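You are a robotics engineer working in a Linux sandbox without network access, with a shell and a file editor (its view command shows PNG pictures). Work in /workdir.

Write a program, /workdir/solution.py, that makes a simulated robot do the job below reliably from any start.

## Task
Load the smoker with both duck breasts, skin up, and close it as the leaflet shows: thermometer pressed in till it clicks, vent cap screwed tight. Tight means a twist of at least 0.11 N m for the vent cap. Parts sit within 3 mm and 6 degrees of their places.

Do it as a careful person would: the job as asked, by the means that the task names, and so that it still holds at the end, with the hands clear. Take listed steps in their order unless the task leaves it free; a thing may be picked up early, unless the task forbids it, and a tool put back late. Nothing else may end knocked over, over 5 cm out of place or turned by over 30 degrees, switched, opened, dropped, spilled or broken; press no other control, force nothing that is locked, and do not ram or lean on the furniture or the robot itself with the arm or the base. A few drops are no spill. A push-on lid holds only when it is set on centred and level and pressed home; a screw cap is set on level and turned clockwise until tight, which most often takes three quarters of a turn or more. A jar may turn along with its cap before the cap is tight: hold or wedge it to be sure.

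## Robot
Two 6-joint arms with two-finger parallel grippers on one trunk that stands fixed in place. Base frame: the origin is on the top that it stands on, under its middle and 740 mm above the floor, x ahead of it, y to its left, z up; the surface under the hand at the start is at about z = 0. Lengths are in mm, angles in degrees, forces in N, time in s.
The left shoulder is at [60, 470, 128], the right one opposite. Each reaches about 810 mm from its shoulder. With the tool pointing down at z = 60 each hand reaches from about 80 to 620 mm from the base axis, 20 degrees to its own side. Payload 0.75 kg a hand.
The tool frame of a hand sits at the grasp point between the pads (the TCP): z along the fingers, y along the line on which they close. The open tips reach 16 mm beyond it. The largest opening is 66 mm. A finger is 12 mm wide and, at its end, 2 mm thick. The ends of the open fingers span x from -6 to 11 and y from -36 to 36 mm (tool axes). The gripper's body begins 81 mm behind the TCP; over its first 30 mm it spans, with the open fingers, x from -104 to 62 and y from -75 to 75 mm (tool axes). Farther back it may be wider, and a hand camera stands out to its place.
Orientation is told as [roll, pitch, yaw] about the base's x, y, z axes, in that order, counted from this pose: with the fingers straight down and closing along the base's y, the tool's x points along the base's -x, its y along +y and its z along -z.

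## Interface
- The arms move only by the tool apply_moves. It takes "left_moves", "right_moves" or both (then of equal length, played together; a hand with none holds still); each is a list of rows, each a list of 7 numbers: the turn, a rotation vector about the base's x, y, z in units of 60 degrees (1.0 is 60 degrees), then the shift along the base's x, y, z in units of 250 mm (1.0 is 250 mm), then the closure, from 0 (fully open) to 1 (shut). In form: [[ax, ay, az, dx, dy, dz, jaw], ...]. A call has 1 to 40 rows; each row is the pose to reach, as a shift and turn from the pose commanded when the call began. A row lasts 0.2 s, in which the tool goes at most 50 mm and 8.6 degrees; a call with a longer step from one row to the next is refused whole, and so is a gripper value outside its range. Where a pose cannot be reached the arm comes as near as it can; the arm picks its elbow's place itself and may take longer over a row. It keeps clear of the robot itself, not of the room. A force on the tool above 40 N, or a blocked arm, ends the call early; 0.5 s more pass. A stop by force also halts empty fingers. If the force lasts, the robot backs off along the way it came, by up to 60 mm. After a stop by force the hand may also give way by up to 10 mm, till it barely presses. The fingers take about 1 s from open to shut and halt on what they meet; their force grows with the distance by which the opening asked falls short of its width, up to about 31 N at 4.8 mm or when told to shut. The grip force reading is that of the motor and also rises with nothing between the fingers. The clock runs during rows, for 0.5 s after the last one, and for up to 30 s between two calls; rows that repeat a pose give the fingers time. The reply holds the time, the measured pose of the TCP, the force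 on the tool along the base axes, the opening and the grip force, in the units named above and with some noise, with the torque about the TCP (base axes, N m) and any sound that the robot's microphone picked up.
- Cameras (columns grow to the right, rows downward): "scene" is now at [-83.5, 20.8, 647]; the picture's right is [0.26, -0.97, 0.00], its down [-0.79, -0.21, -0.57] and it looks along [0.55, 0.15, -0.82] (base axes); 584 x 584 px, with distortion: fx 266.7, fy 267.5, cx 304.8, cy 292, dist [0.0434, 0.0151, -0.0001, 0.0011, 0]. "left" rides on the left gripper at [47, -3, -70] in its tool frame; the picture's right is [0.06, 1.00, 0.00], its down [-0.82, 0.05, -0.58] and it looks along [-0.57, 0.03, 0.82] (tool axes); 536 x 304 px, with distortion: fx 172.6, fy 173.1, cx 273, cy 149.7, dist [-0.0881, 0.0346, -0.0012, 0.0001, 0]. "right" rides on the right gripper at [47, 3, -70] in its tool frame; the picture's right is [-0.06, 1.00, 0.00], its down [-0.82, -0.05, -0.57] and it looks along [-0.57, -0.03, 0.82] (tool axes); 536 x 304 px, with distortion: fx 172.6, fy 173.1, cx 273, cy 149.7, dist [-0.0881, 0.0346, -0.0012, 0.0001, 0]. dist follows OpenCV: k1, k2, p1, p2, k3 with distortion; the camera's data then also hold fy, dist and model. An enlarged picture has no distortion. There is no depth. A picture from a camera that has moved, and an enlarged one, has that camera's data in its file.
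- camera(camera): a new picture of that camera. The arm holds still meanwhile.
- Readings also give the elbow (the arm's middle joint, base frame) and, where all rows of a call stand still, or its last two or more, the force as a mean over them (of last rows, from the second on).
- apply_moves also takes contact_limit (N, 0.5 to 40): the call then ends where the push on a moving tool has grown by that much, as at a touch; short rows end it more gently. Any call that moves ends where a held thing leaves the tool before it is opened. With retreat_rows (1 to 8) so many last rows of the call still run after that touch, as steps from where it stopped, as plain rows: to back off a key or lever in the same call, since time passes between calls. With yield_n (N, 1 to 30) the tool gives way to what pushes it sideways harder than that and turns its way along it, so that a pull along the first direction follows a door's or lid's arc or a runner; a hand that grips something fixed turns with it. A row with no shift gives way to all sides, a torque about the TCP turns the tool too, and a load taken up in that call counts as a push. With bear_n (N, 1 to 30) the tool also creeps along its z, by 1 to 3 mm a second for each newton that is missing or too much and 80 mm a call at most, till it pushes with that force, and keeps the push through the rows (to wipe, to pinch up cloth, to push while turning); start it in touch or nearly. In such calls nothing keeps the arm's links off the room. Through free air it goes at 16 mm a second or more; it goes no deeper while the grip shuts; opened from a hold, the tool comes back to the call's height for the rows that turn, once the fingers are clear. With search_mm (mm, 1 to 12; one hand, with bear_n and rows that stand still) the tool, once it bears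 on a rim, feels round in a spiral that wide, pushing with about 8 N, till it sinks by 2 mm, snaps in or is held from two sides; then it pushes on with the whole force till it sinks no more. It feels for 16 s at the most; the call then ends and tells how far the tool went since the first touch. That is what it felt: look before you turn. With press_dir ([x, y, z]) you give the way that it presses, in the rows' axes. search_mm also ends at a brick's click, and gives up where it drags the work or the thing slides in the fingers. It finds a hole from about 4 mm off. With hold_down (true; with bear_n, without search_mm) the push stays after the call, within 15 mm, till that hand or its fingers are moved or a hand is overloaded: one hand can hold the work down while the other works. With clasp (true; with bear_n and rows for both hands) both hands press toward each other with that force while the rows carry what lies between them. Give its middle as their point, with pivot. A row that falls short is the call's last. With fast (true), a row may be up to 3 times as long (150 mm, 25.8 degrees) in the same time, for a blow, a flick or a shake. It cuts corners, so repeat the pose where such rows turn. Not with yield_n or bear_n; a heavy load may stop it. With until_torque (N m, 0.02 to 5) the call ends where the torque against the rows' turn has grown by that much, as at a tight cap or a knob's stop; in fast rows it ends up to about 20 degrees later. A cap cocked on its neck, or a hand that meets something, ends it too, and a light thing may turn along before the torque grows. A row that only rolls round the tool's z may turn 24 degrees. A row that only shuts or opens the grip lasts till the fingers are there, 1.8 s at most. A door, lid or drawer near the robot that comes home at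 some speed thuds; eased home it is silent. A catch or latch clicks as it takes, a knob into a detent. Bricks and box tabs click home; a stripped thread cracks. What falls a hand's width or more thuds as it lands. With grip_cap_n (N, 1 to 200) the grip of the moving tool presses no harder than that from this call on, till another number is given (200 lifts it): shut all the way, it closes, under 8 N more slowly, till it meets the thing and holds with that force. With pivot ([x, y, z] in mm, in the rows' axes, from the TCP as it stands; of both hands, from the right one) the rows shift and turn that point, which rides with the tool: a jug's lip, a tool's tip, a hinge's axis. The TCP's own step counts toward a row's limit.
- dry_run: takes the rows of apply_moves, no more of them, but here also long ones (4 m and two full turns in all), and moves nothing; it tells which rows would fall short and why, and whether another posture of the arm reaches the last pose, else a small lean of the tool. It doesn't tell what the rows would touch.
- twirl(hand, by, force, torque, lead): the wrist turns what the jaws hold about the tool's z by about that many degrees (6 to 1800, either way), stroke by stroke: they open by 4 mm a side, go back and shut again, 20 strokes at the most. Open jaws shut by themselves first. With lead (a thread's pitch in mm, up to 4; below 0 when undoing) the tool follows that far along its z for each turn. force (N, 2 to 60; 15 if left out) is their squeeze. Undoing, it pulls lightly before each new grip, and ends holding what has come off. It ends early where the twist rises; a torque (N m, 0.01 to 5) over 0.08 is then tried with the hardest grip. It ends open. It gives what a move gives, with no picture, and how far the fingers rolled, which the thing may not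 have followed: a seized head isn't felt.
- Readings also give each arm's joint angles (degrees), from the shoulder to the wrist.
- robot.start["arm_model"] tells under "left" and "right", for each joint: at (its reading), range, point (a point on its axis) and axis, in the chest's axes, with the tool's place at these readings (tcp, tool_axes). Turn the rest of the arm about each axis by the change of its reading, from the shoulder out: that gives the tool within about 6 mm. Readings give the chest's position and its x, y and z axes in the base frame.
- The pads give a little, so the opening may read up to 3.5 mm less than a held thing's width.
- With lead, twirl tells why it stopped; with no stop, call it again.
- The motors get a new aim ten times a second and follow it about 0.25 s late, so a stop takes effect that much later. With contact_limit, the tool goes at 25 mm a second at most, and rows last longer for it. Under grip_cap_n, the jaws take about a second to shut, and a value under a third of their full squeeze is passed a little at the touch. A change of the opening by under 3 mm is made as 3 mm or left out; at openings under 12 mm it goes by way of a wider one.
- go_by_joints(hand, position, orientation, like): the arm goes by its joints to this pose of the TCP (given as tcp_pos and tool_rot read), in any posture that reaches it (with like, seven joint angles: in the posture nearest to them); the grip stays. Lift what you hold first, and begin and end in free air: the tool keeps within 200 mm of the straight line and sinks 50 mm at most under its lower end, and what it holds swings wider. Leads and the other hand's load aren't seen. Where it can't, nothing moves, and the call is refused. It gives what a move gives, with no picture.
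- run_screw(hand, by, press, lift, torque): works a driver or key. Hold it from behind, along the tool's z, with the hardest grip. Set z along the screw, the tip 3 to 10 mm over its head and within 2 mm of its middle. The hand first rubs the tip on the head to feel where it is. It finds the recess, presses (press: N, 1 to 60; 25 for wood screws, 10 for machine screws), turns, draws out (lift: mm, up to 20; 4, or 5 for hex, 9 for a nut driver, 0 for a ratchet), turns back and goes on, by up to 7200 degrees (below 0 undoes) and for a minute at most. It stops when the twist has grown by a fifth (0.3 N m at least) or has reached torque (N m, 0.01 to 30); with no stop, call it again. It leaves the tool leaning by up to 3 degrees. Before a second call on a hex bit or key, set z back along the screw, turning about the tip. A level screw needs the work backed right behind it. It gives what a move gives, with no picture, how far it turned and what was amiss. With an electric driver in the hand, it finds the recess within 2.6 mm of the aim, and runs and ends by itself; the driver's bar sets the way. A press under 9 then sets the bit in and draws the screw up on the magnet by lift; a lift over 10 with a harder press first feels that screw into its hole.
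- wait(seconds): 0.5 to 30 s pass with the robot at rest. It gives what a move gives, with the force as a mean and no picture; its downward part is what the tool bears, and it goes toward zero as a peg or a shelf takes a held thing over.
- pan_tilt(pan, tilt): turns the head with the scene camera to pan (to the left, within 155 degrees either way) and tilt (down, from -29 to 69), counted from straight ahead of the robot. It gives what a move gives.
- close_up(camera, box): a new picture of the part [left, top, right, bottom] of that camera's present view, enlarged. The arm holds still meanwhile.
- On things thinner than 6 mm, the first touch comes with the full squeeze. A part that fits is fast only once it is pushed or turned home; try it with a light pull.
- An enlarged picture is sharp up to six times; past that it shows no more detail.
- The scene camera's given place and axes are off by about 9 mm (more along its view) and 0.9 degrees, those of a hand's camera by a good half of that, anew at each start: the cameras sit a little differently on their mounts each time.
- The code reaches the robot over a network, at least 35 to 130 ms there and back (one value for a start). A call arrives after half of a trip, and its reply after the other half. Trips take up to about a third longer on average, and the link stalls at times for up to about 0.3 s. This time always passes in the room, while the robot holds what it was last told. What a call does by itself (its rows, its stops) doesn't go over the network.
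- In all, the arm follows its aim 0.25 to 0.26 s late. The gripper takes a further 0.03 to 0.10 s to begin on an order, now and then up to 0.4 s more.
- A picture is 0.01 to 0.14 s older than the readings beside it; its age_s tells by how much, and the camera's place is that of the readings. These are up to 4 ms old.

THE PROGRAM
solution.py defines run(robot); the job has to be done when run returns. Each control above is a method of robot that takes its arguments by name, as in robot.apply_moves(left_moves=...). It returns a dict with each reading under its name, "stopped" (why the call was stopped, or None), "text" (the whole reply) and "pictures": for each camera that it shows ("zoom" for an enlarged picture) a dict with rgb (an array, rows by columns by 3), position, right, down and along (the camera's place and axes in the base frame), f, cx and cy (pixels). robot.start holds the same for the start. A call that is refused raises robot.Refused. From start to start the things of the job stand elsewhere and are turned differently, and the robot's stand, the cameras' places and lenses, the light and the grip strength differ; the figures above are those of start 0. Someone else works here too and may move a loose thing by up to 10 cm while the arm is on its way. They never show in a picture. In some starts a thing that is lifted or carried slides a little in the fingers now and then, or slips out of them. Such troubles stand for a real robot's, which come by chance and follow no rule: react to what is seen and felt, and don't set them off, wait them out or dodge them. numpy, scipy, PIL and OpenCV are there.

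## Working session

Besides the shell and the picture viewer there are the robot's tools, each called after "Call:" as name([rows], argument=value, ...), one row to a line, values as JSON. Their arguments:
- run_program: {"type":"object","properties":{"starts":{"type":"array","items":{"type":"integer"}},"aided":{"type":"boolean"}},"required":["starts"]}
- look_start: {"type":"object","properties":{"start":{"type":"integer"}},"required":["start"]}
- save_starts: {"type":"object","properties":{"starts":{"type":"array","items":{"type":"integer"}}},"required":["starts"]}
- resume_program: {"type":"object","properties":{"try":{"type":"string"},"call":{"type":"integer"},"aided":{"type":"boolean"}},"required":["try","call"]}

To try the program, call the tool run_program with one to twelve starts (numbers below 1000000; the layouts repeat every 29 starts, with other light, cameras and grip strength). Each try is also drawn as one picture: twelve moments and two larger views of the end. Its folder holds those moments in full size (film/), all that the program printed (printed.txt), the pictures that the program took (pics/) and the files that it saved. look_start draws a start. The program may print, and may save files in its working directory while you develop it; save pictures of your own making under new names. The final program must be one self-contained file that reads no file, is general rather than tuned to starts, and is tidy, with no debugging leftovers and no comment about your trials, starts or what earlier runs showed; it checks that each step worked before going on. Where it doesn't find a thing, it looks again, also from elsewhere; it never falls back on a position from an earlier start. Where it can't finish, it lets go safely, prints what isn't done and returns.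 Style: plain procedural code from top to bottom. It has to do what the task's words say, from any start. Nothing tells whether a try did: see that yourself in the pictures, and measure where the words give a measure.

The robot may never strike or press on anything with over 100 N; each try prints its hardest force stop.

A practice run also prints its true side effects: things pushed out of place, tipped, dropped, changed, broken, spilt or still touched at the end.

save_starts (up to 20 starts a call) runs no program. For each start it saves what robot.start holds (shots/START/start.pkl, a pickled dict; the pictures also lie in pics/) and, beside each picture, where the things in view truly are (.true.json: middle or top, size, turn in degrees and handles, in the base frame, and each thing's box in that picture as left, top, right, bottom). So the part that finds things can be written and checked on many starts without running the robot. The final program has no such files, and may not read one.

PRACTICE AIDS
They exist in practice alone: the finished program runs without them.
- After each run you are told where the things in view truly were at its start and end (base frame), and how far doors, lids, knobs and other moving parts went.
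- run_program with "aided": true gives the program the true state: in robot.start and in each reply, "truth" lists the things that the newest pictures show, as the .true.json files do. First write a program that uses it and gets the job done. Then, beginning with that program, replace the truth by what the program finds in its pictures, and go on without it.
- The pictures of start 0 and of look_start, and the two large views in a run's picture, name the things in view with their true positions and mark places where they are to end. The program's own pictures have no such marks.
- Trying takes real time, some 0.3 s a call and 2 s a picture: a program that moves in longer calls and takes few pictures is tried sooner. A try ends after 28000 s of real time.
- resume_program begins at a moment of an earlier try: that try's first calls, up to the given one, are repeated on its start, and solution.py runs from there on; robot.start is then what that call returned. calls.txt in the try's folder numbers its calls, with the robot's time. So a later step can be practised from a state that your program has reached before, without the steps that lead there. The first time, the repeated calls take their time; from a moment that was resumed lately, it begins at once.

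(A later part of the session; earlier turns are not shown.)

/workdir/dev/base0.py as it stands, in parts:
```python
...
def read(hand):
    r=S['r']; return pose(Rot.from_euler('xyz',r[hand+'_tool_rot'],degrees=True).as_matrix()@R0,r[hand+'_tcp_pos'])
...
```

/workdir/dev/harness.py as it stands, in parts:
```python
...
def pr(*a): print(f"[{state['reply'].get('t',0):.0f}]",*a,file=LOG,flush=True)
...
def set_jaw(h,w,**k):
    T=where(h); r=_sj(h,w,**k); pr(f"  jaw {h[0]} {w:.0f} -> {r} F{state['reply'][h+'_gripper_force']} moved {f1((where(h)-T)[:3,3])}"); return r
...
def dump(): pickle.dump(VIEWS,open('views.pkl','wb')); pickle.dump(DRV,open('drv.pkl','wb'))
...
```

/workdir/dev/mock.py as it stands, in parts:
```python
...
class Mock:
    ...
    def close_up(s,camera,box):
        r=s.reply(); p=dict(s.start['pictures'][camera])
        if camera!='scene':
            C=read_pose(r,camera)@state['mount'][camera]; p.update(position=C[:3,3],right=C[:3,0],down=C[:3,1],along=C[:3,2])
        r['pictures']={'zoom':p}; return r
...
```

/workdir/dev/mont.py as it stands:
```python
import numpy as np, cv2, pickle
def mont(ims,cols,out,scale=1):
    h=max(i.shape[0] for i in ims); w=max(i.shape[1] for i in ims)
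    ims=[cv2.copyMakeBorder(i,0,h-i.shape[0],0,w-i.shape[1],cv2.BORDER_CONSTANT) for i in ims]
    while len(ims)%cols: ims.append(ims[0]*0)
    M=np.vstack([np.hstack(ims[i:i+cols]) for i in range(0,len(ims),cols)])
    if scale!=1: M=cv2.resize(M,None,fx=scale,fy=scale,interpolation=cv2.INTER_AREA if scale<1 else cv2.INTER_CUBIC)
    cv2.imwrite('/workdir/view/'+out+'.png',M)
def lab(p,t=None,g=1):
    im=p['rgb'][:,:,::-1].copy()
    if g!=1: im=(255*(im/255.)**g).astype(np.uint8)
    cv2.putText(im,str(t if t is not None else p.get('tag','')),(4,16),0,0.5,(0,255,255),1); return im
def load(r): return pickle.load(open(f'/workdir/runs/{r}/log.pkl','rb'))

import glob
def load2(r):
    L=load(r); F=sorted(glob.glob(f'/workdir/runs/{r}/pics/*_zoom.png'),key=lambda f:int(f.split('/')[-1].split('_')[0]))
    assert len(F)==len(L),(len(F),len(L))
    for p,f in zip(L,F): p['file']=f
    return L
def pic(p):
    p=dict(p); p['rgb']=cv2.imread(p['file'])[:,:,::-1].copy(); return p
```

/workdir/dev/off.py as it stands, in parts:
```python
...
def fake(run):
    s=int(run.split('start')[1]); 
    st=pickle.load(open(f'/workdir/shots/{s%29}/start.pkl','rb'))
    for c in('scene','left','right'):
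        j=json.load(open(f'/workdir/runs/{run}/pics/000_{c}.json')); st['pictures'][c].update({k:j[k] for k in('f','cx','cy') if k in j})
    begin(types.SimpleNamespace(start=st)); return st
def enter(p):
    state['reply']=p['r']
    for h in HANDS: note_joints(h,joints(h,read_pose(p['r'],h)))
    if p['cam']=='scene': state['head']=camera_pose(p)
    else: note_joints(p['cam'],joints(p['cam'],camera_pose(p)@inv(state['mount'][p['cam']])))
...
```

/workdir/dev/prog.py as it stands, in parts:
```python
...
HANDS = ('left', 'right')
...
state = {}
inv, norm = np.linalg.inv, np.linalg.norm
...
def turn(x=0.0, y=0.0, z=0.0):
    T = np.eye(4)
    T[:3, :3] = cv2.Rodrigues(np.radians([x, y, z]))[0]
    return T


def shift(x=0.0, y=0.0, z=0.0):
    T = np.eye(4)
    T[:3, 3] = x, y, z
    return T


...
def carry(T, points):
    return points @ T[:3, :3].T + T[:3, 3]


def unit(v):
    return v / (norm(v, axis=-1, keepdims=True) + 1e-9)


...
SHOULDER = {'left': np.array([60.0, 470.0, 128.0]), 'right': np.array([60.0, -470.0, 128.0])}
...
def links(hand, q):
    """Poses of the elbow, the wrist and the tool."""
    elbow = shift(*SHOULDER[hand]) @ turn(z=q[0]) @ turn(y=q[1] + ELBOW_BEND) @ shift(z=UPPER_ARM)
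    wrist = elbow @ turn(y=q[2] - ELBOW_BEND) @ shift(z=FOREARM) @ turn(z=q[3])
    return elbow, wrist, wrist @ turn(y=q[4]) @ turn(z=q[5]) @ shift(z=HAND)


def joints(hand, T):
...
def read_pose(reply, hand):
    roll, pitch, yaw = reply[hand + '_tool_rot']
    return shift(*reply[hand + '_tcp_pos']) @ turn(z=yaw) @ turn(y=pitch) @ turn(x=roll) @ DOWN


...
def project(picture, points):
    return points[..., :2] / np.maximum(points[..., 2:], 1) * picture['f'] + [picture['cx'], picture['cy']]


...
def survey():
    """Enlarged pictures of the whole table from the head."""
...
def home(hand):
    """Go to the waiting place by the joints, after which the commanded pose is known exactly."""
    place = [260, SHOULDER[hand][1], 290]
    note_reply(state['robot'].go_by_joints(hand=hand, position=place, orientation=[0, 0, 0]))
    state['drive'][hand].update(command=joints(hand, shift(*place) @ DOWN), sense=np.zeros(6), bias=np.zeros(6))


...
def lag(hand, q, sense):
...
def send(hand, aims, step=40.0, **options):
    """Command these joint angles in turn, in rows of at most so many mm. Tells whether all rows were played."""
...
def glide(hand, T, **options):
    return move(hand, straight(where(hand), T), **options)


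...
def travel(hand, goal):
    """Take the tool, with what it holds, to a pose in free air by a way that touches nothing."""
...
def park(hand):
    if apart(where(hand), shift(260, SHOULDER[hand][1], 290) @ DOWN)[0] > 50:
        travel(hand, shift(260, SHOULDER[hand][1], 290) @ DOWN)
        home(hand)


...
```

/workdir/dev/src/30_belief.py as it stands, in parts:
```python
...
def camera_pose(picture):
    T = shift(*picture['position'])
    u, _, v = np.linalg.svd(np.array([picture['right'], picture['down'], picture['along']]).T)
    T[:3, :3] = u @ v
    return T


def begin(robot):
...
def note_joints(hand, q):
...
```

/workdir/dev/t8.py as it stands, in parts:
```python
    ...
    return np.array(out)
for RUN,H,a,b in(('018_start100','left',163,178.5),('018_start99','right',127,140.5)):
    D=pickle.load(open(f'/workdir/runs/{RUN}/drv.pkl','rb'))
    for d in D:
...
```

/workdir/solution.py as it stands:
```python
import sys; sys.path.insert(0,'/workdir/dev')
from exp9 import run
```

```bash
cd /workdir/dev; cat > exp10.py <<'EOF'
from harness import *
import traceback
def run(robot):
  out=[]
  try:
    begin(robot)
    for h in HANDS: home(h)
    h='left'; set_jaw(h,0)
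    for (x,y),lean in(((160,60),0),((170,-70),25),((160,60),30),((160,90),-15)):
        a=np.degrees(np.arctan2(y-470,x-60)); B=shift(x,y,16)@turn(z=a)
        def pose(dr,dz): return B@shift(dr,0,dz)@turn(y=-lean)@DOWN
        travel(h,pose(0,90)); glide(h,pose(0,2),free=False)
        for depth in(20,36):
            for dr in [0,-15,-30,-40,-48,-56,-64,-30,0,15,30,40,48,56,64,30,0]:
                q=joints(h,pose(dr*(.6 if depth<30 else .8),-depth)); ok=send(h,[q+lag(h,q,np.zeros(6))],step=10)
                r=state['reply']; out.append((x,y,lean,depth,dr,state['drive'][h]['command'].copy(),state['q'][h].copy(),r[h+'_wrist_force'],r[h+'_moment'],ok))
                if not ok: break
        glide(h,pose(0,90),free=False)
    park(h)
  except Exception: pr(traceback.format_exc())
  pickle.dump(out,open('out.pkl','wb'))
EOF
sed -i 's/from exp[0-9]* import/from exp10 import/' ../solution.py; python mock.py exp10 13
```

```text
== 13 162s 153 calls cpu 1 
```

Call:
run_program(starts=[100], aided=true)

```text
start 100: the program ran to its end; ended at 91 s after 72 calls; force stops 7, the hardest at 49 N; side effects: none; picture: runs/020_start100/film.png
truly, at the start (base frame, mm): smoker pan middle [383.0, 34.0, 47.0], turned 1.0 degrees; steel cup middle [224.0, 235.0, 17.0], turned 128.0 degrees; oak chip puck middle [433.0, 250.0, 19.0], turned 168.0 degrees; drip tray middle [293.0, 406.0, 20.0], turned -89.0 degrees; wire rack middle [458.0, 408.0, 37.0], turned -89.0 degrees; duck breast middle [280.0, -265.0, 22.0], turned -85.0 degrees; duck breast middle [137.0, -271.0, 13.0], turned 168.0 degrees; smoker lid middle [477.0, -351.0, 29.0], turned 72.0 degrees; dial thermometer middle [263.0, -430.0, 35.0], turned -90.0 degrees; vent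 cap middle [174.0, -152.0, 9.0], turned -41.0 degrees; duck board middle [373.0, -310.0, 22.0], turned -90.0 degrees; smoker leaflet middle [643.0, 20.0, 133.0], turned -90.0 degrees; rack board middle [372.0, 362.0, 5.0], turned -89.0 degrees
truly, at the end (base frame, mm): smoker pan middle [383.0, 34.0, 47.0], turned 1.0 degrees; steel cup middle [224.0, 235.0, 17.0], turned 128.0 degrees; oak chip puck middle [433.0, 250.0, 19.0], turned 168.0 degrees; drip tray middle [293.0, 406.0, 20.0], turned -89.0 degrees; wire rack middle [458.0, 408.0, 37.0], turned -89.0 degrees; duck breast middle [280.0, -265.0, 22.0], turned -85.0 degrees; duck breast middle [137.0, -271.0, 13.0], turned 168.0 degrees; smoker lid middle [477.0, -351.0, 29.0], turned 72.0 degrees; dial thermometer middle [263.0, -430.0, 35.0], turned -90.0 degrees; vent cap middle [174.0, -152.0, 9.0], turned -41.0 degrees; blue tea towel middle [324.0, -589.0, 27.0], its own corners [[218.0, -520.0, 1.0], [353.0, -593.0, 1.0], [464.0, -575.0, 4.0], [229.0, -560.0, 38.0]], 15% lying open; rack board middle [372.0, 362.0, 5.0], turned -89.0 degrees; duck board middle [373.0, -310.0, 22.0], turned -90.0 degrees
```

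```bash
cd /workdir/dev; cat > t9.py <<'EOF'
from off import *
np.set_printoptions(precision=2,suppress=True,linewidth=200)
state['drive']={h:dict(rub=np.ones(6),bias=np.zeros(6),weight=0) for h in HANDS}
H='left'
for x,y,lean,depth,dr,c,q,F,M,ok in pickle.load(open(f'/workdir/runs/{sys.argv[1]}/out.pkl','rb')):
    T=links(H,q)[2]; tip=carry(T,np.array([2,0,16.])); o=unit(np.r_[tip[:2]-[60,470],0]); dq=c-q-lag(H,q,np.zeros(6))
    print(lean,depth,dr,'r %.1f z %.1f lean %.1f'%(norm(tip[:2]-[60,470]),tip[2],180-q[1]-q[2]-q[4]),'dq',dq[[1,2,4]],'Fr %.1f Fz %.1f'%(o@F,F[2]),'' if ok else 'STOP')
EOF
python t9.py 020_start100
```

```text
0 20 0 r 419.0 z 0.9 lean 0.5 dq [ 2.65  0.32 -2.45] Fr -13.5 Fz 32.8 
0 20 -15 r 419.0 z 1.0 lean 1.9 dq [ 2.15  1.31 -1.51] Fr -0.8 Fz 25.6 
0 20 -30 r 418.9 z 1.3 lean 3.7 dq [1.89 1.86 0.02] Fr 14.3 Fz 19.7 
0 20 -40 r 415.4 z 1.4 lean 4.4 dq [1.94 1.81 0.72] Fr 20.2 Fz 16.3 
0 20 -48 r 410.1 z 1.3 lean 4.4 dq [2.04 1.67 0.75] Fr 19.2 Fz 16.7 
0 20 -56 r 406.0 z 1.2 lean 4.4 dq [1.96 1.83 0.68] Fr 19.8 Fz 16.6 
0 20 -64 r 402.0 z 1.3 lean 4.6 dq [1.99 1.86 0.83] Fr 20.2 Fz 17.3 
0 20 -30 r 401.8 z 1.0 lean 1.6 dq [ 3.25 -0.47 -1.17] Fr -28.2 Fz 27.5 
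0 20 0 r 403.0 z 1.2 lean 1.0 dq [1.15 0.36 0.  ] Fr 8.7 Fz 6.5 STOP
0 36 0 r 409.5 z 0.9 lean 1.8 dq [1.16 0.36 0.01] Fr 3.6 Fz -0.8 STOP
25 20 0 r 559.5 z 3.5 lean 26.9 dq [ 2.58  0.01 -0.6 ] Fr 2.8 Fz 5.8 
25 20 -15 r 557.3 z 3.5 lean 28.1 dq [1.98 0.75 0.48] Fr 17.3 Fz 6.9 
25 20 -30 r 549.3 z 3.5 lean 28.2 dq [1.89 0.93 0.49] Fr 17.2 Fz 7.8 
25 20 -40 r 544.0 z 3.5 lean 28.2 dq [1.81 1.12 0.38] Fr 16.3 Fz 7.1 
25 20 -48 r 539.1 z 3.5 lean 28.2 dq [1.86 1.07 0.37] Fr 16.6 Fz 6.7 
25 20 -56 r 534.3 z 3.5 lean 28.2 dq [1.89 1.06 0.36] Fr 17.2 Fz 6.8 
25 20 -64 r 530.8 z 3.4 lean 28.3 dq [1.73 1.32 0.35] Fr 17.1 Fz 7.2 
25 20 -30 r 539.5 z 3.6 lean 27.0 dq [ 3.01 -0.61 -0.33] Fr -18.7 Fz 11.3 
25 20 0 r 558.5 z 3.4 lean 27.0 dq [ 2.76 -0.39 -0.3 ] Fr -18.7 Fz 10.4 
25 20 15 r 566.8 z 3.4 lean 26.9 dq [ 2.8  -0.52 -0.31] Fr -21.6 Fz 10.4 
25 20 30 r 575.8 z 3.3 lean 26.9 dq [ 2.77 -0.57 -0.23] Fr -21.3 Fz 12.2 
25 20 40 r 582.7 z 3.4 lean 26.9 dq [ 2.61 -0.31 -0.33] Fr -19.4 Fz 8.8 
25 20 48 r 587.3 z 3.3 lean 26.9 dq [ 2.63 -0.4  -0.25] Fr -18.0 Fz 7.3 
25 20 56 r 592.1 z 3.3 lean 26.9 dq [ 2.61 -0.41 -0.22] Fr -15.4 Fz 7.9 
25 20 64 r 598.2 z 3.5 lean 27.3 dq [ 2.56 -0.47  0.29] Fr -17.2 Fz 5.7 
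25 20 30 r 586.1 z 3.7 lean 28.2 dq [1.61 1.2  0.5 ] Fr 17.6 Fz 6.8 
25 20 0 r 569.0 z 3.8 lean 28.4 dq [1.64 1.23 0.64] Fr 18.1 Fz 6.2 
25 36 0 r 568.5 z 3.6 lean 29.2 dq [ 3.71  0.66 -0.07] Fr -2.2 Fz 22.1 
25 36 -15 r 564.1 z 3.9 lean 30.9 dq [3.22 1.13 1.68] Fr 20.1 Fz 14.0 
25 36 -30 r 552.2 z 3.4 lean 30.9 dq [3.25 1.13 1.65] Fr 19.9 Fz 14.6 
25 36 -40 r 545.0 z 3.6 lean 30.9 dq [3.22 1.35 1.46] Fr 19.0 Fz 13.3 
25 36 -48 r 539.2 z 3.5 lean 30.7 dq [3.12 1.69 1.02] Fr 20.6 Fz 14.5 
25 36 -56 r 533.0 z 3.7 lean 30.8 dq [3.19 1.67 1.07] Fr 19.3 Fz 14.3 
25 36 -64 r 526.8 z 3.6 lean 30.8 dq [3.21 1.7  1.02] Fr 18.5 Fz 15.1 
25 36 -30 r 532.0 z 3.5 lean 28.7 dq [1.33 0.41 0.12] Fr 4.2 Fz 0.2 STOP
30 20 0 r 434.6 z 3.5 lean 32.3 dq [ 3.08  0.53 -1.14] Fr -2.9 Fz 8.6 
30 20 -15 r 433.3 z 3.8 lean 33.5 dq [2.31 1.3  0.09] Fr 15.0 Fz 5.8 
30 20 -30 r 424.2 z 3.8 lean 33.5 dq [2.39 1.28 0.02] Fr 14.9 Fz 5.1 
30 20 -40 r 419.6 z 3.6 lean 33.6 dq [2.24 1.49 0.07] Fr 14.2 Fz 6.5 
30 20 -48 r 414.8 z 3.8 lean 33.7 dq [2.33 1.42 0.15] Fr 14.8 Fz 6.1 
30 20 -56 r 409.5 z 3.8 lean 33.7 dq [2.43 1.33 0.14] Fr 14.8 Fz 6.6 
30 20 -64 r 405.2 z 3.5 lean 33.8 dq [2.37 1.34 0.29] Fr 14.2 Fz 7.0 
30 20 -30 r 413.3 z 3.6 lean 32.8 dq [ 3.76 -0.54 -0.27] Fr -27.0 Fz 23.9 
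30 20 0 r 427.8 z 3.5 lean 32.5 dq [0.97 0.35 0.13] Fr 8.7 Fz 2.1 STOP
30 36 0 r 433.3 z 3.6 lean 34.2 dq [0.98 0.35 0.14] Fr 1.3 Fz 0.3 STOP
-15 20 0 r 391.4 z 2.4 lean -13.4 dq [ 2.69  0.83 -1.66] Fr -0.8 Fz 21.3 
-15 20 -15 r 391.4 z 2.1 lean -11.8 dq [ 2.38  1.75 -0.64] Fr 11.5 Fz 17.0 
-15 20 -30 r 387.5 z 2.1 lean -10.7 dq [2.37 2.07 0.16] Fr 20.6 Fz 13.4 
-15 20 -40 r 381.9 z 2.0 lean -10.4 dq [2.53 1.88 0.49] Fr 19.8 Fz 13.6 
-15 20 -48 r 377.2 z 2.0 lean -10.4 dq [2.55 1.91 0.44] Fr 20.5 Fz 14.6 
-15 20 -56 r 373.0 z 2.0 lean -10.2 dq [2.63 1.87 0.6 ] Fr 20.9 Fz 15.7 
-15 20 -64 r 368.9 z 1.9 lean -10.2 dq [2.55 2.04 0.52] Fr 20.4 Fz 16.7 
-15 20 -30 r 368.6 z 2.2 lean -13.3 dq [ 3.58 -0.53 -1.1 ] Fr -23.4 Fz 21.9 
-15 20 0 r 377.7 z 2.5 lean -14.3 dq [ 1.21  0.34 -0.06] Fr 13.1 Fz 4.1 STOP
-15 36 0 r 378.4 z 2.6 lean -14.2 dq [ 1.21  0.34 -0.06] Fr 0.1 Fz -0.4 STOP
```

```bash
cd /workdir/dev; cat > t10.py <<'EOF'
from off import *
np.set_printoptions(precision=2,suppress=True,linewidth=200)
state['drive']={h:dict(rub=np.ones(6),bias=np.zeros(6),weight=0) for h in HANDS}
H='left'; X=[];Y=[];rows=[]
for x,y,lean,depth,dr,c,q,F,M,ok in pickle.load(open(f'/workdir/runs/020_start100/out.pkl','rb')):
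    if not ok: continue
    e,w,T=links(H,q); ax=w[:3,1]; F=np.array(F); M=np.array(M)
    t=[-ax@np.cross((T[:3,3]-p)/1000,F) for p in(SHOULDER[H],e[:3,3],w[:3,3])]
    dq=c-q-lag(H,q,np.zeros(6))
    rows.append(np.r_[t,-ax@M,dq[[1,2,4]],1]); print(lean,depth,dr,rows[-1][:7])
R=np.array(rows)
for j,n in((4,'dq1'),(5,'dq2'),(6,'dq4')):
    A=R[:,[0,1,2,3,7]]; k=np.linalg.lstsq(A,R[:,j],rcond=None)[0]; print(n,np.round(k,3).tolist(),(A@k-R[:,j]).std())
EOF
python t10.py
```

```text
0 20 0 [12.31  3.33 -2.63 -1.08  2.65  0.32 -2.45]
0 20 -15 [10.68  6.24  0.01 -0.67  2.15  1.31 -1.51]
0 20 -30 [ 9.85 10.41  3.11 -0.34  1.89  1.86  0.02]
0 20 -40 [ 9.01 11.76  4.27 -0.38  1.94  1.81  0.72]
0 20 -48 [ 8.98 11.51  4.08 -0.14  2.04  1.67  0.75]
0 20 -56 [ 8.94 11.73  4.2  -0.15  1.96  1.83  0.68]
0 20 -64 [ 9.2  12.07  4.29 -0.22  1.99  1.86  0.83]
0 20 -30 [ 7.97 -3.71 -5.47 -0.15  3.25 -0.47 -1.17]
25 20 0 [ 3.52  2.94  1.02 -0.42  2.58  0.01 -0.6 ]
25 20 -15 [ 5.7   8.23  3.7  -0.17  1.98  0.75  0.48]
25 20 -30 [ 6.12  8.56  3.76 -0.13  1.89  0.93  0.49]
25 20 -40 [ 5.6   8.05  3.54 -0.11  1.81  1.12  0.38]
25 20 -48 [ 5.39  8.05  3.56 -0.22  1.86  1.07  0.37]
25 20 -56 [ 5.47  8.31  3.67 -0.12  1.89  1.06  0.36]
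25 20 -64 [ 5.64  8.43  3.68 -0.23  1.73  1.32  0.35]
25 20 -30 [ 3.99 -2.62 -2.3   0.02  3.01 -0.61 -0.33]
25 20 0 [ 3.71 -2.65 -2.38  0.16  2.76 -0.39 -0.3 ]
25 20 15 [ 3.48 -3.48 -2.9  -0.01  2.8  -0.52 -0.31]
25 20 30 [ 4.62 -2.61 -2.69 -0.08  2.77 -0.57 -0.23]
25 20 40 [ 2.96 -3.08 -2.66  0.02  2.61 -0.31 -0.33]
25 20 48 [ 2.28 -3.09 -2.55  0.06  2.63 -0.4  -0.25]
25 20 56 [ 2.95 -1.98 -2.03 -0.38  2.61 -0.41 -0.22]
25 20 64 [ 1.49 -3.27 -2.54  0.18  2.56 -0.47  0.29]
25 20 30 [ 5.86  8.04  3.73 -0.25  1.61  1.2   0.5 ]
25 20 0 [ 5.47  8.17  3.77 -0.11  1.64  1.23  0.64]
25 36 0 [12.18  7.05  1.76 -0.48  3.71  0.66 -0.07]
25 36 -15 [10.   11.7   4.88 -0.12  3.22  1.13  1.68]
25 36 -30 [10.15 11.91  4.9  -0.12  3.25  1.13  1.65]
25 36 -40 [ 9.25 11.21  4.63  0.21  3.22  1.35  1.46]
25 36 -48 [ 9.98 12.18  5.01 -0.15  3.12  1.69  1.02]
25 36 -56 [ 9.64 11.68  4.77 -0.15  3.19  1.67  1.07]
25 36 -64 [ 9.88 11.7   4.72 -0.    3.21  1.7   1.02]
30 20 0 [ 3.36  1.51  0.43 -0.4   3.08  0.53 -1.14]
30 20 -15 [ 4.11  7.66  3.14 -0.2   2.31  1.3   0.09]
30 20 -30 [ 3.76  7.43  3.04 -0.04  2.39  1.28  0.02]
30 20 -40 [ 4.23  7.57  3.07 -0.18  2.24  1.49  0.07]
30 20 -48 [ 4.11  7.72  3.13 -0.13  2.33  1.42  0.15]
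30 20 -56 [ 4.28  7.9   3.2  -0.14  2.43  1.33  0.14]
30 20 -64 [ 4.35  7.78  3.14 -0.16  2.37  1.34  0.29]
30 20 -30 [ 6.74 -3.53 -1.95 -0.3   3.76 -0.54 -0.27]
-15 20 0 [ 8.37  4.19 -1.13 -0.58  2.69  0.83 -1.66]
-15 20 -15 [ 8.02  7.72  1.56 -0.22  2.38  1.75 -0.64]
-15 20 -30 [ 7.54 10.29  3.55  0.01  2.37  2.07  0.16]
-15 20 -40 [ 7.45 10.1   3.41 -0.17  2.53  1.88  0.49]
-15 20 -48 [ 7.84 10.56  3.49 -0.01  2.55  1.91  0.44]
-15 20 -56 [ 8.24 10.98  3.55 -0.06  2.63  1.87  0.6 ]
-15 20 -64 [ 8.49 11.02  3.41 -0.09  2.55  2.04  0.52]
-15 20 -30 [ 5.6  -4.09 -5.56  0.11  3.58 -0.53 -1.1 ]
dq1 [0.217, -0.192, 0.187, 0.851, 2.089] 0.37954429892980207
dq2 [-0.097, 0.308, -0.252, -0.004, 0.128] 0.22084740896777647
dq4 [0.142, -0.193, 0.485, 1.997, -0.152] 0.2776904078183953
```

```bash
cd /workdir/dev; cat > exp9.py <<'EOF'
from off import *
L=open('log.txt','w')
def f1(v): return ' '.join(f'{x:.1f}' for x in np.ravel(v))
RUN,T0,H='018_start100',172.1,'left'
def run(robot):
    D=pickle.load(open(f'/workdir/runs/{RUN}/drv.pkl','rb')); d=min(D,key=lambda d:abs(d[H][4]-T0))
    st=pickle.load(open('/workdir/shots/13/start.pkl','rb')); s=dict(robot.start); s['pictures']=st['pictures']
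    begin(types.SimpleNamespace(start=s)); state['robot']=robot
    for h in HANDS: state['drive'][h].update(command=d[h][0].copy(),sense=np.zeros(6),bias=np.zeros(6))
    state['drive'][H]['jaw']=1.0
    def th():
        r=robot.close_up(camera='scene',box=[0,0,584,584])
        return [(t['centre'],t['tilt']) for t in r['truth'] if 'therm' in t['name']]
    def rep(tag):
        r=state['reply']; q=state['q'][H]; tip=carry(links(H,q)[2],np.array([8,0,16.])); o=unit(np.r_[tip[:2]-[60,470],0]); F=r[H+'_wrist_force']
        dq=state['drive'][H]['command']-q-lag(H,q,np.zeros(6))
        print(tag,'r %.1f z %.1f lean %.1f'%(norm(tip[:2]-[60,470]),tip[2],180-q[1]-q[2]-q[4]),'dq',f1(dq[[1,2,4]]),'Fr %.1f Fz %.1f'%(o@F,F[2]),th(),state['heard'],(r['stopped'] or '')[:30],file=L,flush=True)
    rep('start')
    q0=state['q'][H].copy()
    def push(a,b,c):
        q=state['q'][H]; ok=send(H,[q+lag(H,q,np.zeros(6))+[0,a,b,0,c,0]],step=8); rep('%.1f %.1f %.1f'%(a,b,c)); return ok and 'click' not in state['heard']
    for a in (2.5,3.5,4.5,5.5,6.5):
        for c in(0.1,0.2,0.3,0.2,0.1):
            if not push(a,a*.25,a*c): break
        else: continue
        break
    print(state['reply']['text'][-300:],file=L)
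    q=state['q'][H]; send(H,[q,joints(H,shift(z=50)@links(H,q)[2])]); rep('end')
EOF
sed -i 's/from exp[0-9]* import/from exp9 import/' ../solution.py
```

```text
(no output)
```

Call:
resume_program(try="018_start100", call=145, aided=true)

```text
start 100: the program ran to its end; ended at 197 s after 53 calls; force stops 0; side effects: none; picture: runs/021_start100/film.png
truly, at the start (base frame, mm): smoker pan middle [383.0, 34.0, 47.0], turned 1.0 degrees; steel cup middle [224.0, 235.0, 17.0], turned 128.0 degrees; oak chip puck middle [433.0, 250.0, 19.0], turned 168.0 degrees; drip tray middle [293.0, 406.0, 20.0], turned -89.0 degrees; wire rack middle [458.0, 408.0, 37.0], turned -89.0 degrees; duck breast middle [280.0, -265.0, 22.0], turned -85.0 degrees; duck breast middle [137.0, -271.0, 13.0], turned 168.0 degrees; smoker lid middle [477.0, -351.0, 29.0], turned 72.0 degrees; dial thermometer middle [263.0, -430.0, 35.0], turned -90.0 degrees; vent cap middle [174.0, -152.0, 9.0], turned -41.0 degrees; duck board middle [373.0, -310.0, 22.0], turned -90.0 degrees; smoker leaflet middle [643.0, 20.0, 133.0], turned -90.0 degrees; rack board middle [372.0, 362.0, 5.0], turned -89.0 degrees
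truly, at the end (base frame, mm): smoker pan middle [383.0, 34.0, 47.0], turned 1.0 degrees; steel cup middle [224.0, 235.0, 17.0], turned 128.0 degrees; oak chip puck middle [433.0, 250.0, 19.0], turned 168.0 degrees; drip tray middle [293.0, 406.0, 20.0], turned -89.0 degrees; wire rack middle [458.0, 408.0, 37.0], turned -89.0 degrees; duck breast middle [280.0, -265.0, 22.0], turned -85.0 degrees; duck breast middle [137.0, -271.0, 13.0], turned 168.0 degrees; smoker lid middle [383.0, 35.0, 107.0], turned 2.0 degrees; dial thermometer middle [481.0, 38.0, 97.0], turned -118.0 degrees; vent cap middle [174.0, -152.0, 9.0], turned -41.0 degrees; smoker leaflet middle [643.0, 20.0, 133.0], turned -90.0 degrees; blue tea towel middle [324.0, -589.0, 27.0], its own corners [[218.0, -520.0, 1.0], [353.0, -593.0, 1.0], [464.0, -575.0, 4.0], [229.0, -560.0, 38.0]], 15% lying open; duck board middle [373.0, -310.0, 22.0], turned -90.0 degrees; rack board middle [372.0, 362.0, 5.0], turned -89.0 degrees
```

```bash
cd /workdir/runs; cut -c1-200 021_start100/log.txt | head -50
```

```text
start r 605.6 z 142.1 lean 26.1 dq 1.5 0.2 0.3 Fr 9.3 Fz 10.1 [([482.0, 37.0, 117.0], 3)] [] 
2.5 0.6 0.2 r 605.5 z 141.8 lean 26.1 dq 2.5 0.5 0.3 Fr 2.1 Fz 13.0 [([482.0, 37.0, 117.0], 3)] [] 
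2.5 0.6 0.5 r 605.1 z 140.1 lean 25.9 dq 2.4 0.5 0.5 Fr 2.1 Fz 10.4 [([482.0, 37.0, 115.0], 2)] [] 
2.5 0.6 0.8 r 604.1 z 135.4 lean 25.3 dq 2.2 0.4 0.7 Fr 0.7 Fz 10.3 [([481.0, 38.0, 111.0], 1)] [] 
2.5 0.6 0.5 r 604.0 z 134.9 lean 25.2 dq 2.4 0.7 0.4 Fr -8.7 Fz 8.3 [([481.0, 38.0, 110.0], 1)] [] 
2.5 0.6 0.2 r 604.2 z 134.5 lean 25.2 dq 2.4 0.6 0.3 Fr -13.4 Fz 7.9 [([481.0, 38.0, 110.0], 1)] [] 
3.5 0.9 0.4 r 604.6 z 133.7 lean 25.2 dq 3.4 0.9 0.4 Fr -7.4 Fz 15.4 [([481.0, 37.0, 109.0], 1)] [] 
3.5 0.9 0.7 r 604.6 z 133.6 lean 25.2 dq 3.5 0.9 0.7 Fr -5.3 Fz 17.0 [([481.0, 37.0, 109.0], 1)] [] 
3.5 0.9 1.1 r 604.5 z 133.5 lean 25.1 dq 3.4 1.0 0.9 Fr 0.6 Fz 18.3 [([481.0, 38.0, 109.0], 1)] [] 
3.5 0.9 0.7 r 604.0 z 133.2 lean 25.0 dq 3.5 0.8 0.7 Fr -6.5 Fz 15.2 [([481.0, 38.0, 109.0], 0)] [] 
3.5 0.9 0.4 r 604.4 z 133.2 lean 25.1 dq 3.5 0.9 0.5 Fr 0.6 Fz 19.7 [([481.0, 37.0, 109.0], 1)] [] 
4.5 1.1 0.5 r 604.4 z 129.7 lean 24.8 dq 4.2 1.0 0.5 Fr -7.4 Fz 20.3 [([481.0, 38.0, 105.0], 1)] [] 
4.5 1.1 0.9 r 604.0 z 121.6 lean 24.0 dq 3.8 1.0 0.9 Fr -0.7 Fz 20.7 [([481.0, 38.0, 97.0], 1)] [] 
4.5 1.1 1.3 r 603.6 z 121.5 lean 23.9 dq 4.5 1.1 1.2 Fr -3.6 Fz 23.5 [([481.0, 38.0, 97.0], 0)] [] 
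4.5 1.1 0.9 r 603.6 z 121.5 lean 23.9 dq 4.5 1.1 0.9 Fr -14.4 Fz 18.5 [([481.0, 38.0, 97.0], 0)] [] 
4.5 1.1 0.5 r 603.6 z 121.5 lean 23.8 dq 4.4 1.3 0.3 Fr -7.6 Fz 23.8 [([481.0, 38.0, 97.0], 0)] [] 
5.5 1.4 0.6 r 603.7 z 121.4 lean 23.8 dq 5.5 1.4 0.6 Fr -16.8 Fz 26.3 [([481.0, 38.0, 97.0], 0)] [] 
5.5 1.4 1.1 r 603.7 z 121.5 lean 23.5 dq 5.2 1.9 0.5 Fr -19.3 Fz 22.6 [([481.0, 38.0, 97.0], 0)] [] 
5.5 1.4 1.6 r 603.7 z 121.4 lean 23.5 dq 5.5 1.4 1.7 Fr 0.9 Fz 30.2 [([481.0, 38.0, 97.0], 0)] [] 
5.5 1.4 1.1 r 603.7 z 121.5 lean 23.3 dq 5.3 1.8 0.7 Fr -17.8 Fz 22.0 [([481.0, 38.0, 97.0], 0)] [] 
5.5 1.4 0.6 r 603.7 z 121.4 lean 23.3 dq 5.5 1.4 0.6 Fr -16.7 Fz 26.5 [([481.0, 38.0, 97.0], 0)] [] 
6.5 1.6 0.7 r 603.7 z 121.4 lean 23.2 dq 6.4 1.8 0.4 Fr -26.7 Fz 28.5 [([481.0, 38.0, 97.0], 0)] [] 
6.5 1.6 1.3 r 603.7 z 121.4 lean 23.2 dq 6.5 1.6 1.3 Fr -14.3 Fz 32.6 [([481.0, 38.0, 97.0], 0)] [] 
6.5 1.6 1.9 r 603.7 z 121.4 lean 23.2 dq 6.5 1.6 1.9 Fr -8.6 Fz 31.7 [([481.0, 38.0, 97.0], 0)] [] 
6.5 1.6 1.3 r 603.7 z 121.4 lean 23.1 dq 6.4 1.8 1.1 Fr -15.2 Fz 29.1 [([481.0, 38.0, 97.0], 0)] [] 
6.5 1.6 0.7 r 603.7 z 121.4 lean 23.1 dq 6.5 1.6 0.7 Fr -17.6 Fz 32.7 [([481.0, 38.0, 97.0], 0)] [] 
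 0.0
right_joint angles: [0.0, -28.6, 0.0, 105.5, 0.1, 103.4, 0.2]
right_elbow: [-31.0, -470.1, 419.9]
left joints allow a turn about the tool's z of: [170.0, -170.0]
chest position: [-0.1, 0.1, 127.9]
chest axes: [[1.0, 0.0, 0.0006], [0.0, 1.0, 0.0], [-0.0006, 0.0, 1.0]]
head pan, tilt: [3.1, 58.1]
end r 601.5 z 157.8 lean 21.9 dq 1.4 -1.5 1.1 Fr -18.0 Fz -5.4 [([481.0, 38.0, 97.0], 0)] [] 
```

```bash
cd /workdir/dev; grep -h -i "heard" ../runs/*/log.txt ../runs/*/printed.txt 2>/dev/null | cut -c1-160 | sed 's/^\[[0-9]*\]//' | sort | uniq -c | sort -rn | head; python - <<'EOF'
import re
s=open('exp9.py').read()
s=s.replace("        return [(t['centre']","        odd(r); return [(t['centre']")
s=s.replace("    def th():","""    def odd(r):
        for l in r['text'].split('\\n'):
            if not l.startswith(('left','right','chest','head pan','t:')): print('   ?',l[:200],file=L)
    def th():""")
s=s.replace("r=state['reply']; q=state['q'][H]; tip","r=state['reply']; odd(r); q=state['q'][H]; tip")
s=s.replace("for a in (2.5,3.5,4.5,5.5,6.5):","for a in (2.5,3.5,4.5,6,7.5,8.5):").replace("for c in(0.1,0.2,0.3,0.2,0.1):","for c in(0.15,0.25,0.2):")
s=s.replace("print(state['reply']['text'][-300:],file=L)","print(list(state['reply']),file=L)")
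open('exp9.py','w').write(s)
EOF
```

```text
      1    TEXT heard: thud
```

Call:
resume_program(try="018_start100", call=145, aided=true)

```text
start 100: the program ran to its end; ended at 186 s after 29 calls; force stops 1, the hardest at 41 N; side effects: none; picture: runs/022_start100/film.png
truly, at the start (base frame, mm): smoker pan middle [383.0, 34.0, 47.0], turned 1.0 degrees; steel cup middle [224.0, 235.0, 17.0], turned 128.0 degrees; oak chip puck middle [433.0, 250.0, 19.0], turned 168.0 degrees; drip tray middle [293.0, 406.0, 20.0], turned -89.0 degrees; wire rack middle [458.0, 408.0, 37.0], turned -89.0 degrees; duck breast middle [280.0, -265.0, 22.0], turned -85.0 degrees; duck breast middle [137.0, -271.0, 13.0], turned 168.0 degrees; smoker lid middle [477.0, -351.0, 29.0], turned 72.0 degrees; dial thermometer middle [263.0, -430.0, 35.0], turned -90.0 degrees; vent cap middle [174.0, -152.0, 9.0], turned -41.0 degrees; duck board middle [373.0, -310.0, 22.0], turned -90.0 degrees; smoker leaflet middle [643.0, 20.0, 133.0], turned -90.0 degrees; rack board middle [372.0, 362.0, 5.0], turned -89.0 degrees
truly, at the end (base frame, mm): smoker pan middle [383.0, 34.0, 47.0], turned 1.0 degrees; steel cup middle [224.0, 235.0, 17.0], turned 128.0 degrees; oak chip puck middle [433.0, 250.0, 19.0], turned 168.0 degrees; drip tray middle [293.0, 406.0, 20.0], turned -89.0 degrees; wire rack middle [458.0, 408.0, 37.0], turned -89.0 degrees; duck breast middle [280.0, -265.0, 22.0], turned -85.0 degrees; duck breast middle [137.0, -271.0, 13.0], turned 168.0 degrees; smoker lid middle [383.0, 35.0, 107.0], turned 2.0 degrees; dial thermometer middle [481.0, 38.0, 97.0], turned -118.0 degrees; vent cap middle [174.0, -152.0, 9.0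], turned -41.0 degrees; smoker leaflet middle [643.0, 20.0, 133.0], turned -90.0 degrees; blue tea towel middle [324.0, -589.0, 27.0], its own corners [[218.0, -520.0, 1.0], [353.0, -593.0, 1.0], [464.0, -575.0, 4.0], [229.0, -560.0, 38.0]], 15% lying open; duck board middle [373.0, -310.0, 22.0], turned -90.0 degrees; rack board middle [372.0, 362.0, 5.0], turned -89.0 degrees
```

```bash
cd /workdir/runs; cut -c1-420 022_start100/log.txt | awk '!s[$0]++' | head -50
```

```text
   ? 1.06 times; it has an f, cx and cy of its own
start r 605.6 z 142.1 lean 26.1 dq 1.5 0.2 0.3 Fr 9.3 Fz 10.1 [([482.0, 37.0, 117.0], 3)] [] 
2.5 0.6 0.4 r 605.0 z 137.1 lean 25.4 dq 2.0 0.7 0.1 Fr -7.4 Fz 4.9 [([481.0, 37.0, 112.0], 2)] [] 
2.5 0.6 0.6 r 604.6 z 136.0 lean 25.2 dq 2.4 0.6 0.5 Fr -2.3 Fz 11.4 [([481.0, 37.0, 111.0], 2)] [] 
2.5 0.6 0.5 r 604.6 z 135.8 lean 25.2 dq 2.5 0.6 0.6 Fr 2.5 Fz 13.2 [([481.0, 37.0, 111.0], 1)] [] 
3.5 0.9 0.5 r 604.5 z 133.9 lean 25.0 dq 3.3 0.9 0.5 Fr 0.3 Fz 17.6 [([481.0, 37.0, 109.0], 1)] [] 
3.5 0.9 0.9 r 603.9 z 133.4 lean 24.8 dq 3.5 0.9 0.7 Fr -12.2 Fz 14.1 [([481.0, 38.0, 109.0], 0)] [] 
3.5 0.9 0.7 r 603.5 z 133.6 lean 24.7 dq 3.5 0.9 0.5 Fr -6.6 Fz 15.5 [([481.0, 38.0, 109.0], 0)] [] 
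4.5 1.1 0.7 r 603.6 z 125.3 lean 24.0 dq 3.8 1.0 0.8 Fr 5.4 Fz 21.5 [([481.0, 38.0, 100.0], 0)] [] 
   ? heard: snap
4.5 1.1 1.1 r 603.3 z 121.6 lean 23.7 dq 4.3 0.9 1.3 Fr -3.2 Fz 19.5 [([481.0, 38.0, 97.0], 0)] [] 
4.5 1.1 0.9 r 603.4 z 121.5 lean 23.7 dq 4.5 1.2 0.9 Fr 6.5 Fz 26.4 [([481.0, 38.0, 97.0], 0)] [] 
6.0 1.5 0.9 r 603.5 z 121.4 lean 23.7 dq 6.0 1.5 0.9 Fr -5.2 Fz 33.2 [([481.0, 38.0, 97.0], 0)] [] 
6.0 1.5 1.5 r 603.5 z 121.5 lean 23.7 dq 6.0 1.5 1.5 Fr -16.4 Fz 24.8 [([481.0, 38.0, 97.0], 0)] [] 
6.0 1.5 1.2 r 603.5 z 121.4 lean 23.6 dq 5.9 1.7 1.0 Fr -15.4 Fz 26.0 [([481.0, 38.0, 97.0], 0)] [] 
   ? stops so far: 1, the hardest at 41 N
   ? stopped in row 3 (left hand): the force on the tool passed its limit at 41 N (the readings are from after the stop); the commanded pose is now the measured one
7.5 1.9 1.1 r 603.8 z 122.0 lean 23.8 dq 1.6 0.5 0.1 Fr 4.7 Fz 1.6 [([481.0, 38.0, 97.0], 0)] [] stopped in row 3 (left hand): 
['stopped', 'text', 't', 'left_tcp_pos', 'left_tool_rot', 'left_wrist_force', 'left_moment', 'left_width', 'left_gripper_force', 'left_joint angles', 'left_elbow', 'right_tcp_pos', 'right_tool_rot', 'right_wrist_force', 'right_moment', 'right_width', 'right_gripper_force', 'right_joint angles', 'right_elbow', "left joints allow a turn about the tool's z of", 'chest position', 'chest axes', 'head pan, tilt', 'stops so
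end r 603.0 z 176.7 lean 24.1 dq 2.0 0.6 -0.1 Fr -19.9 Fz -7.1 [([481.0, 38.0, 97.0], 0)] [] 
```

```bash
cd /workdir
cd dev; cat mont.py; python - <<'EOF'
from off import *
L=load2('008_start29')
for p in L: print(p['tag'],p['cam'],round(p['f']),round(p['cx']),round(p['cy']),end=' | ')
EOF
```

```text
import numpy as np, cv2, pickle
def mont(ims,cols,out,scale=1):
    h=max(i.shape[0] for i in ims); w=max(i.shape[1] for i in ims)
    ims=[cv2.copyMakeBorder(i,0,h-i.shape[0],0,w-i.shape[1],cv2.BORDER_CONSTANT) for i in ims]
    while len(ims)%cols: ims.append(ims[0]*0)
    M=np.vstack([np.hstack(ims[i:i+cols]) for i in range(0,len(ims),cols)])
    if scale!=1: M=cv2.resize(M,None,fx=scale,fy=scale,interpolation=cv2.INTER_AREA if scale<1 else cv2.INTER_CUBIC)
    cv2.imwrite('/workdir/view/'+out+'.png',M)
def lab(p,t=None,g=1):
    im=p['rgb'][:,:,::-1].copy()
    if g!=1: im=(255*(im/255.)**g).astype(np.uint8)
    cv2.putText(im,str(t if t is not None else p.get('tag','')),(4,16),0,0.5,(0,255,255),1); return im
def load(r): return pickle.load(open(f'/workdir/runs/{r}/log.pkl','rb'))

import glob
def load2(r):
    L=load(r); F=sorted(glob.glob(f'/workdir/runs/{r}/pics/*_zoom.png'),key=lambda f:int(f.split('/')[-1].split('_')[0]))
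    assert len(F)==len(L),(len(F),len(L))
    for p,f in zip(L,F): p['file']=f
    return L
def pic(p):
    p=dict(p); p['rgb']=cv2.imread(p['file'])[:,:,::-1].copy(); return p
fing left 166 271 150 | fingz left 435 269 156 | fing left 166 271 150 | fingz left 435 269 156 | fing right 166 271 150 | fingz right 435 269 156 | fing right 166 271 150 | fingz right 435 269 156 | wide scene 311 304 292 | tile scene 738 719 286 | tile scene 735 315 286 | tile scene 738 -92 286 | tile scene 758 728 -30 | tile scene 735 315 -21 | tile scene 758 -101 -30 | scenepan scene 1324 462 347 | smoker pan left 166 271 150 | smoker pan left 166 271 150 | steel cup left 166 271 150 | steel cupz left 489 274 339 | steel cup left 166 271 150 | steel cupz left 340 273 243 | oak chip puck left 166 271 150 | oak chip puckz left 602 236 548 | oak chip puck left 166 271 150 | oak chip puckz left 534 248 486 | drip tray left 166 271 150 | drip tray left 166 271 150 | wire rack left 166 271 150 | wire rack left 166 271 150 | duck breast right 166 271 150 | duck breastz right 306 266 278 | duck breast right 166 271 150 | duck breastz right 257 270 235 | duck breast right 166 271 150 | duck breastz right 393 281 359 | duck breast right 166 271 150 | duck breastz right 234 279 212 | smoker lid right 166 271 150 | smoker lid right 166 271 150 | dial thermometer right 166 271 150 | dial thermometerz right 541 266 402 | dial thermometer right 166 271 150 | dial thermometerz right 396 273 303 | vent cap right 166 271 150 | vent capz right 746 277 678 | vent cap right 166 271 150 | vent capz right 650 278 591 | 
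```

```bash
cd /workdir/dev; cat > sur.py <<'EOF'
from off import *
RUNS=[f'008_start{s}' for s in (29,31,33,34,35,36,39,43,44,46,54,55)]
def tiles(run):
    if os.path.exists(f'/workdir/runs/{run}/survey.pkl'):
        S=pickle.load(open(f'/workdir/runs/{run}/survey.pkl','rb')); fake(run); out=[]
        for p in S['pics']:
            p=dict(p); p['rgb']=cv2.imread(f"/workdir/runs/{run}/sv/{p['no']:03d}.png")[:,:,::-1].copy(); out.append(p)
        state['reply']=S['reply']; state['head']=camera_pose(out[0])
        for h in HANDS: note_joints(h,joints(h,read_pose(S['reply'],h)))
        return out,S['truth']
    L=load2(run); fake(run); T=[pic(p) for p in L if p['tag']=='tile']; enter(T[0])
    return T,[p for p in L if p['tag']=='wide'][0]['truth']
def rectify(pics,z=15,cell=1.5):
    xs=np.arange(620,-40,-cell); ys=np.arange(760,-700,-cell); X,Y=np.meshgrid(xs,ys,indexing='ij'); W=np.stack([X,Y,0*X+z],-1)
    out=np.zeros(X.shape+(3,),np.uint8)
    for p in pics:
        u=project(p,carry(inv(camera_pose(p)),W)).astype(np.float32); h,w=p['rgb'].shape[:2]
        ok=(u>0).all(-1)&(u[...,0]<w-1)&(u[...,1]<h-1); out[ok]=cv2.remap(p['rgb'],u,None,cv2.INTER_LINEAR)[ok]
    return out[:,:,::-1]
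if __name__=='__main__':
    mont([rectify(tiles(r)[0]) for r in [RUNS[int(i)] for i in sys.argv[1:]]],2,'a')
EOF
python sur.py 0 1 2 3 4 5
```

```text
(no output)
```

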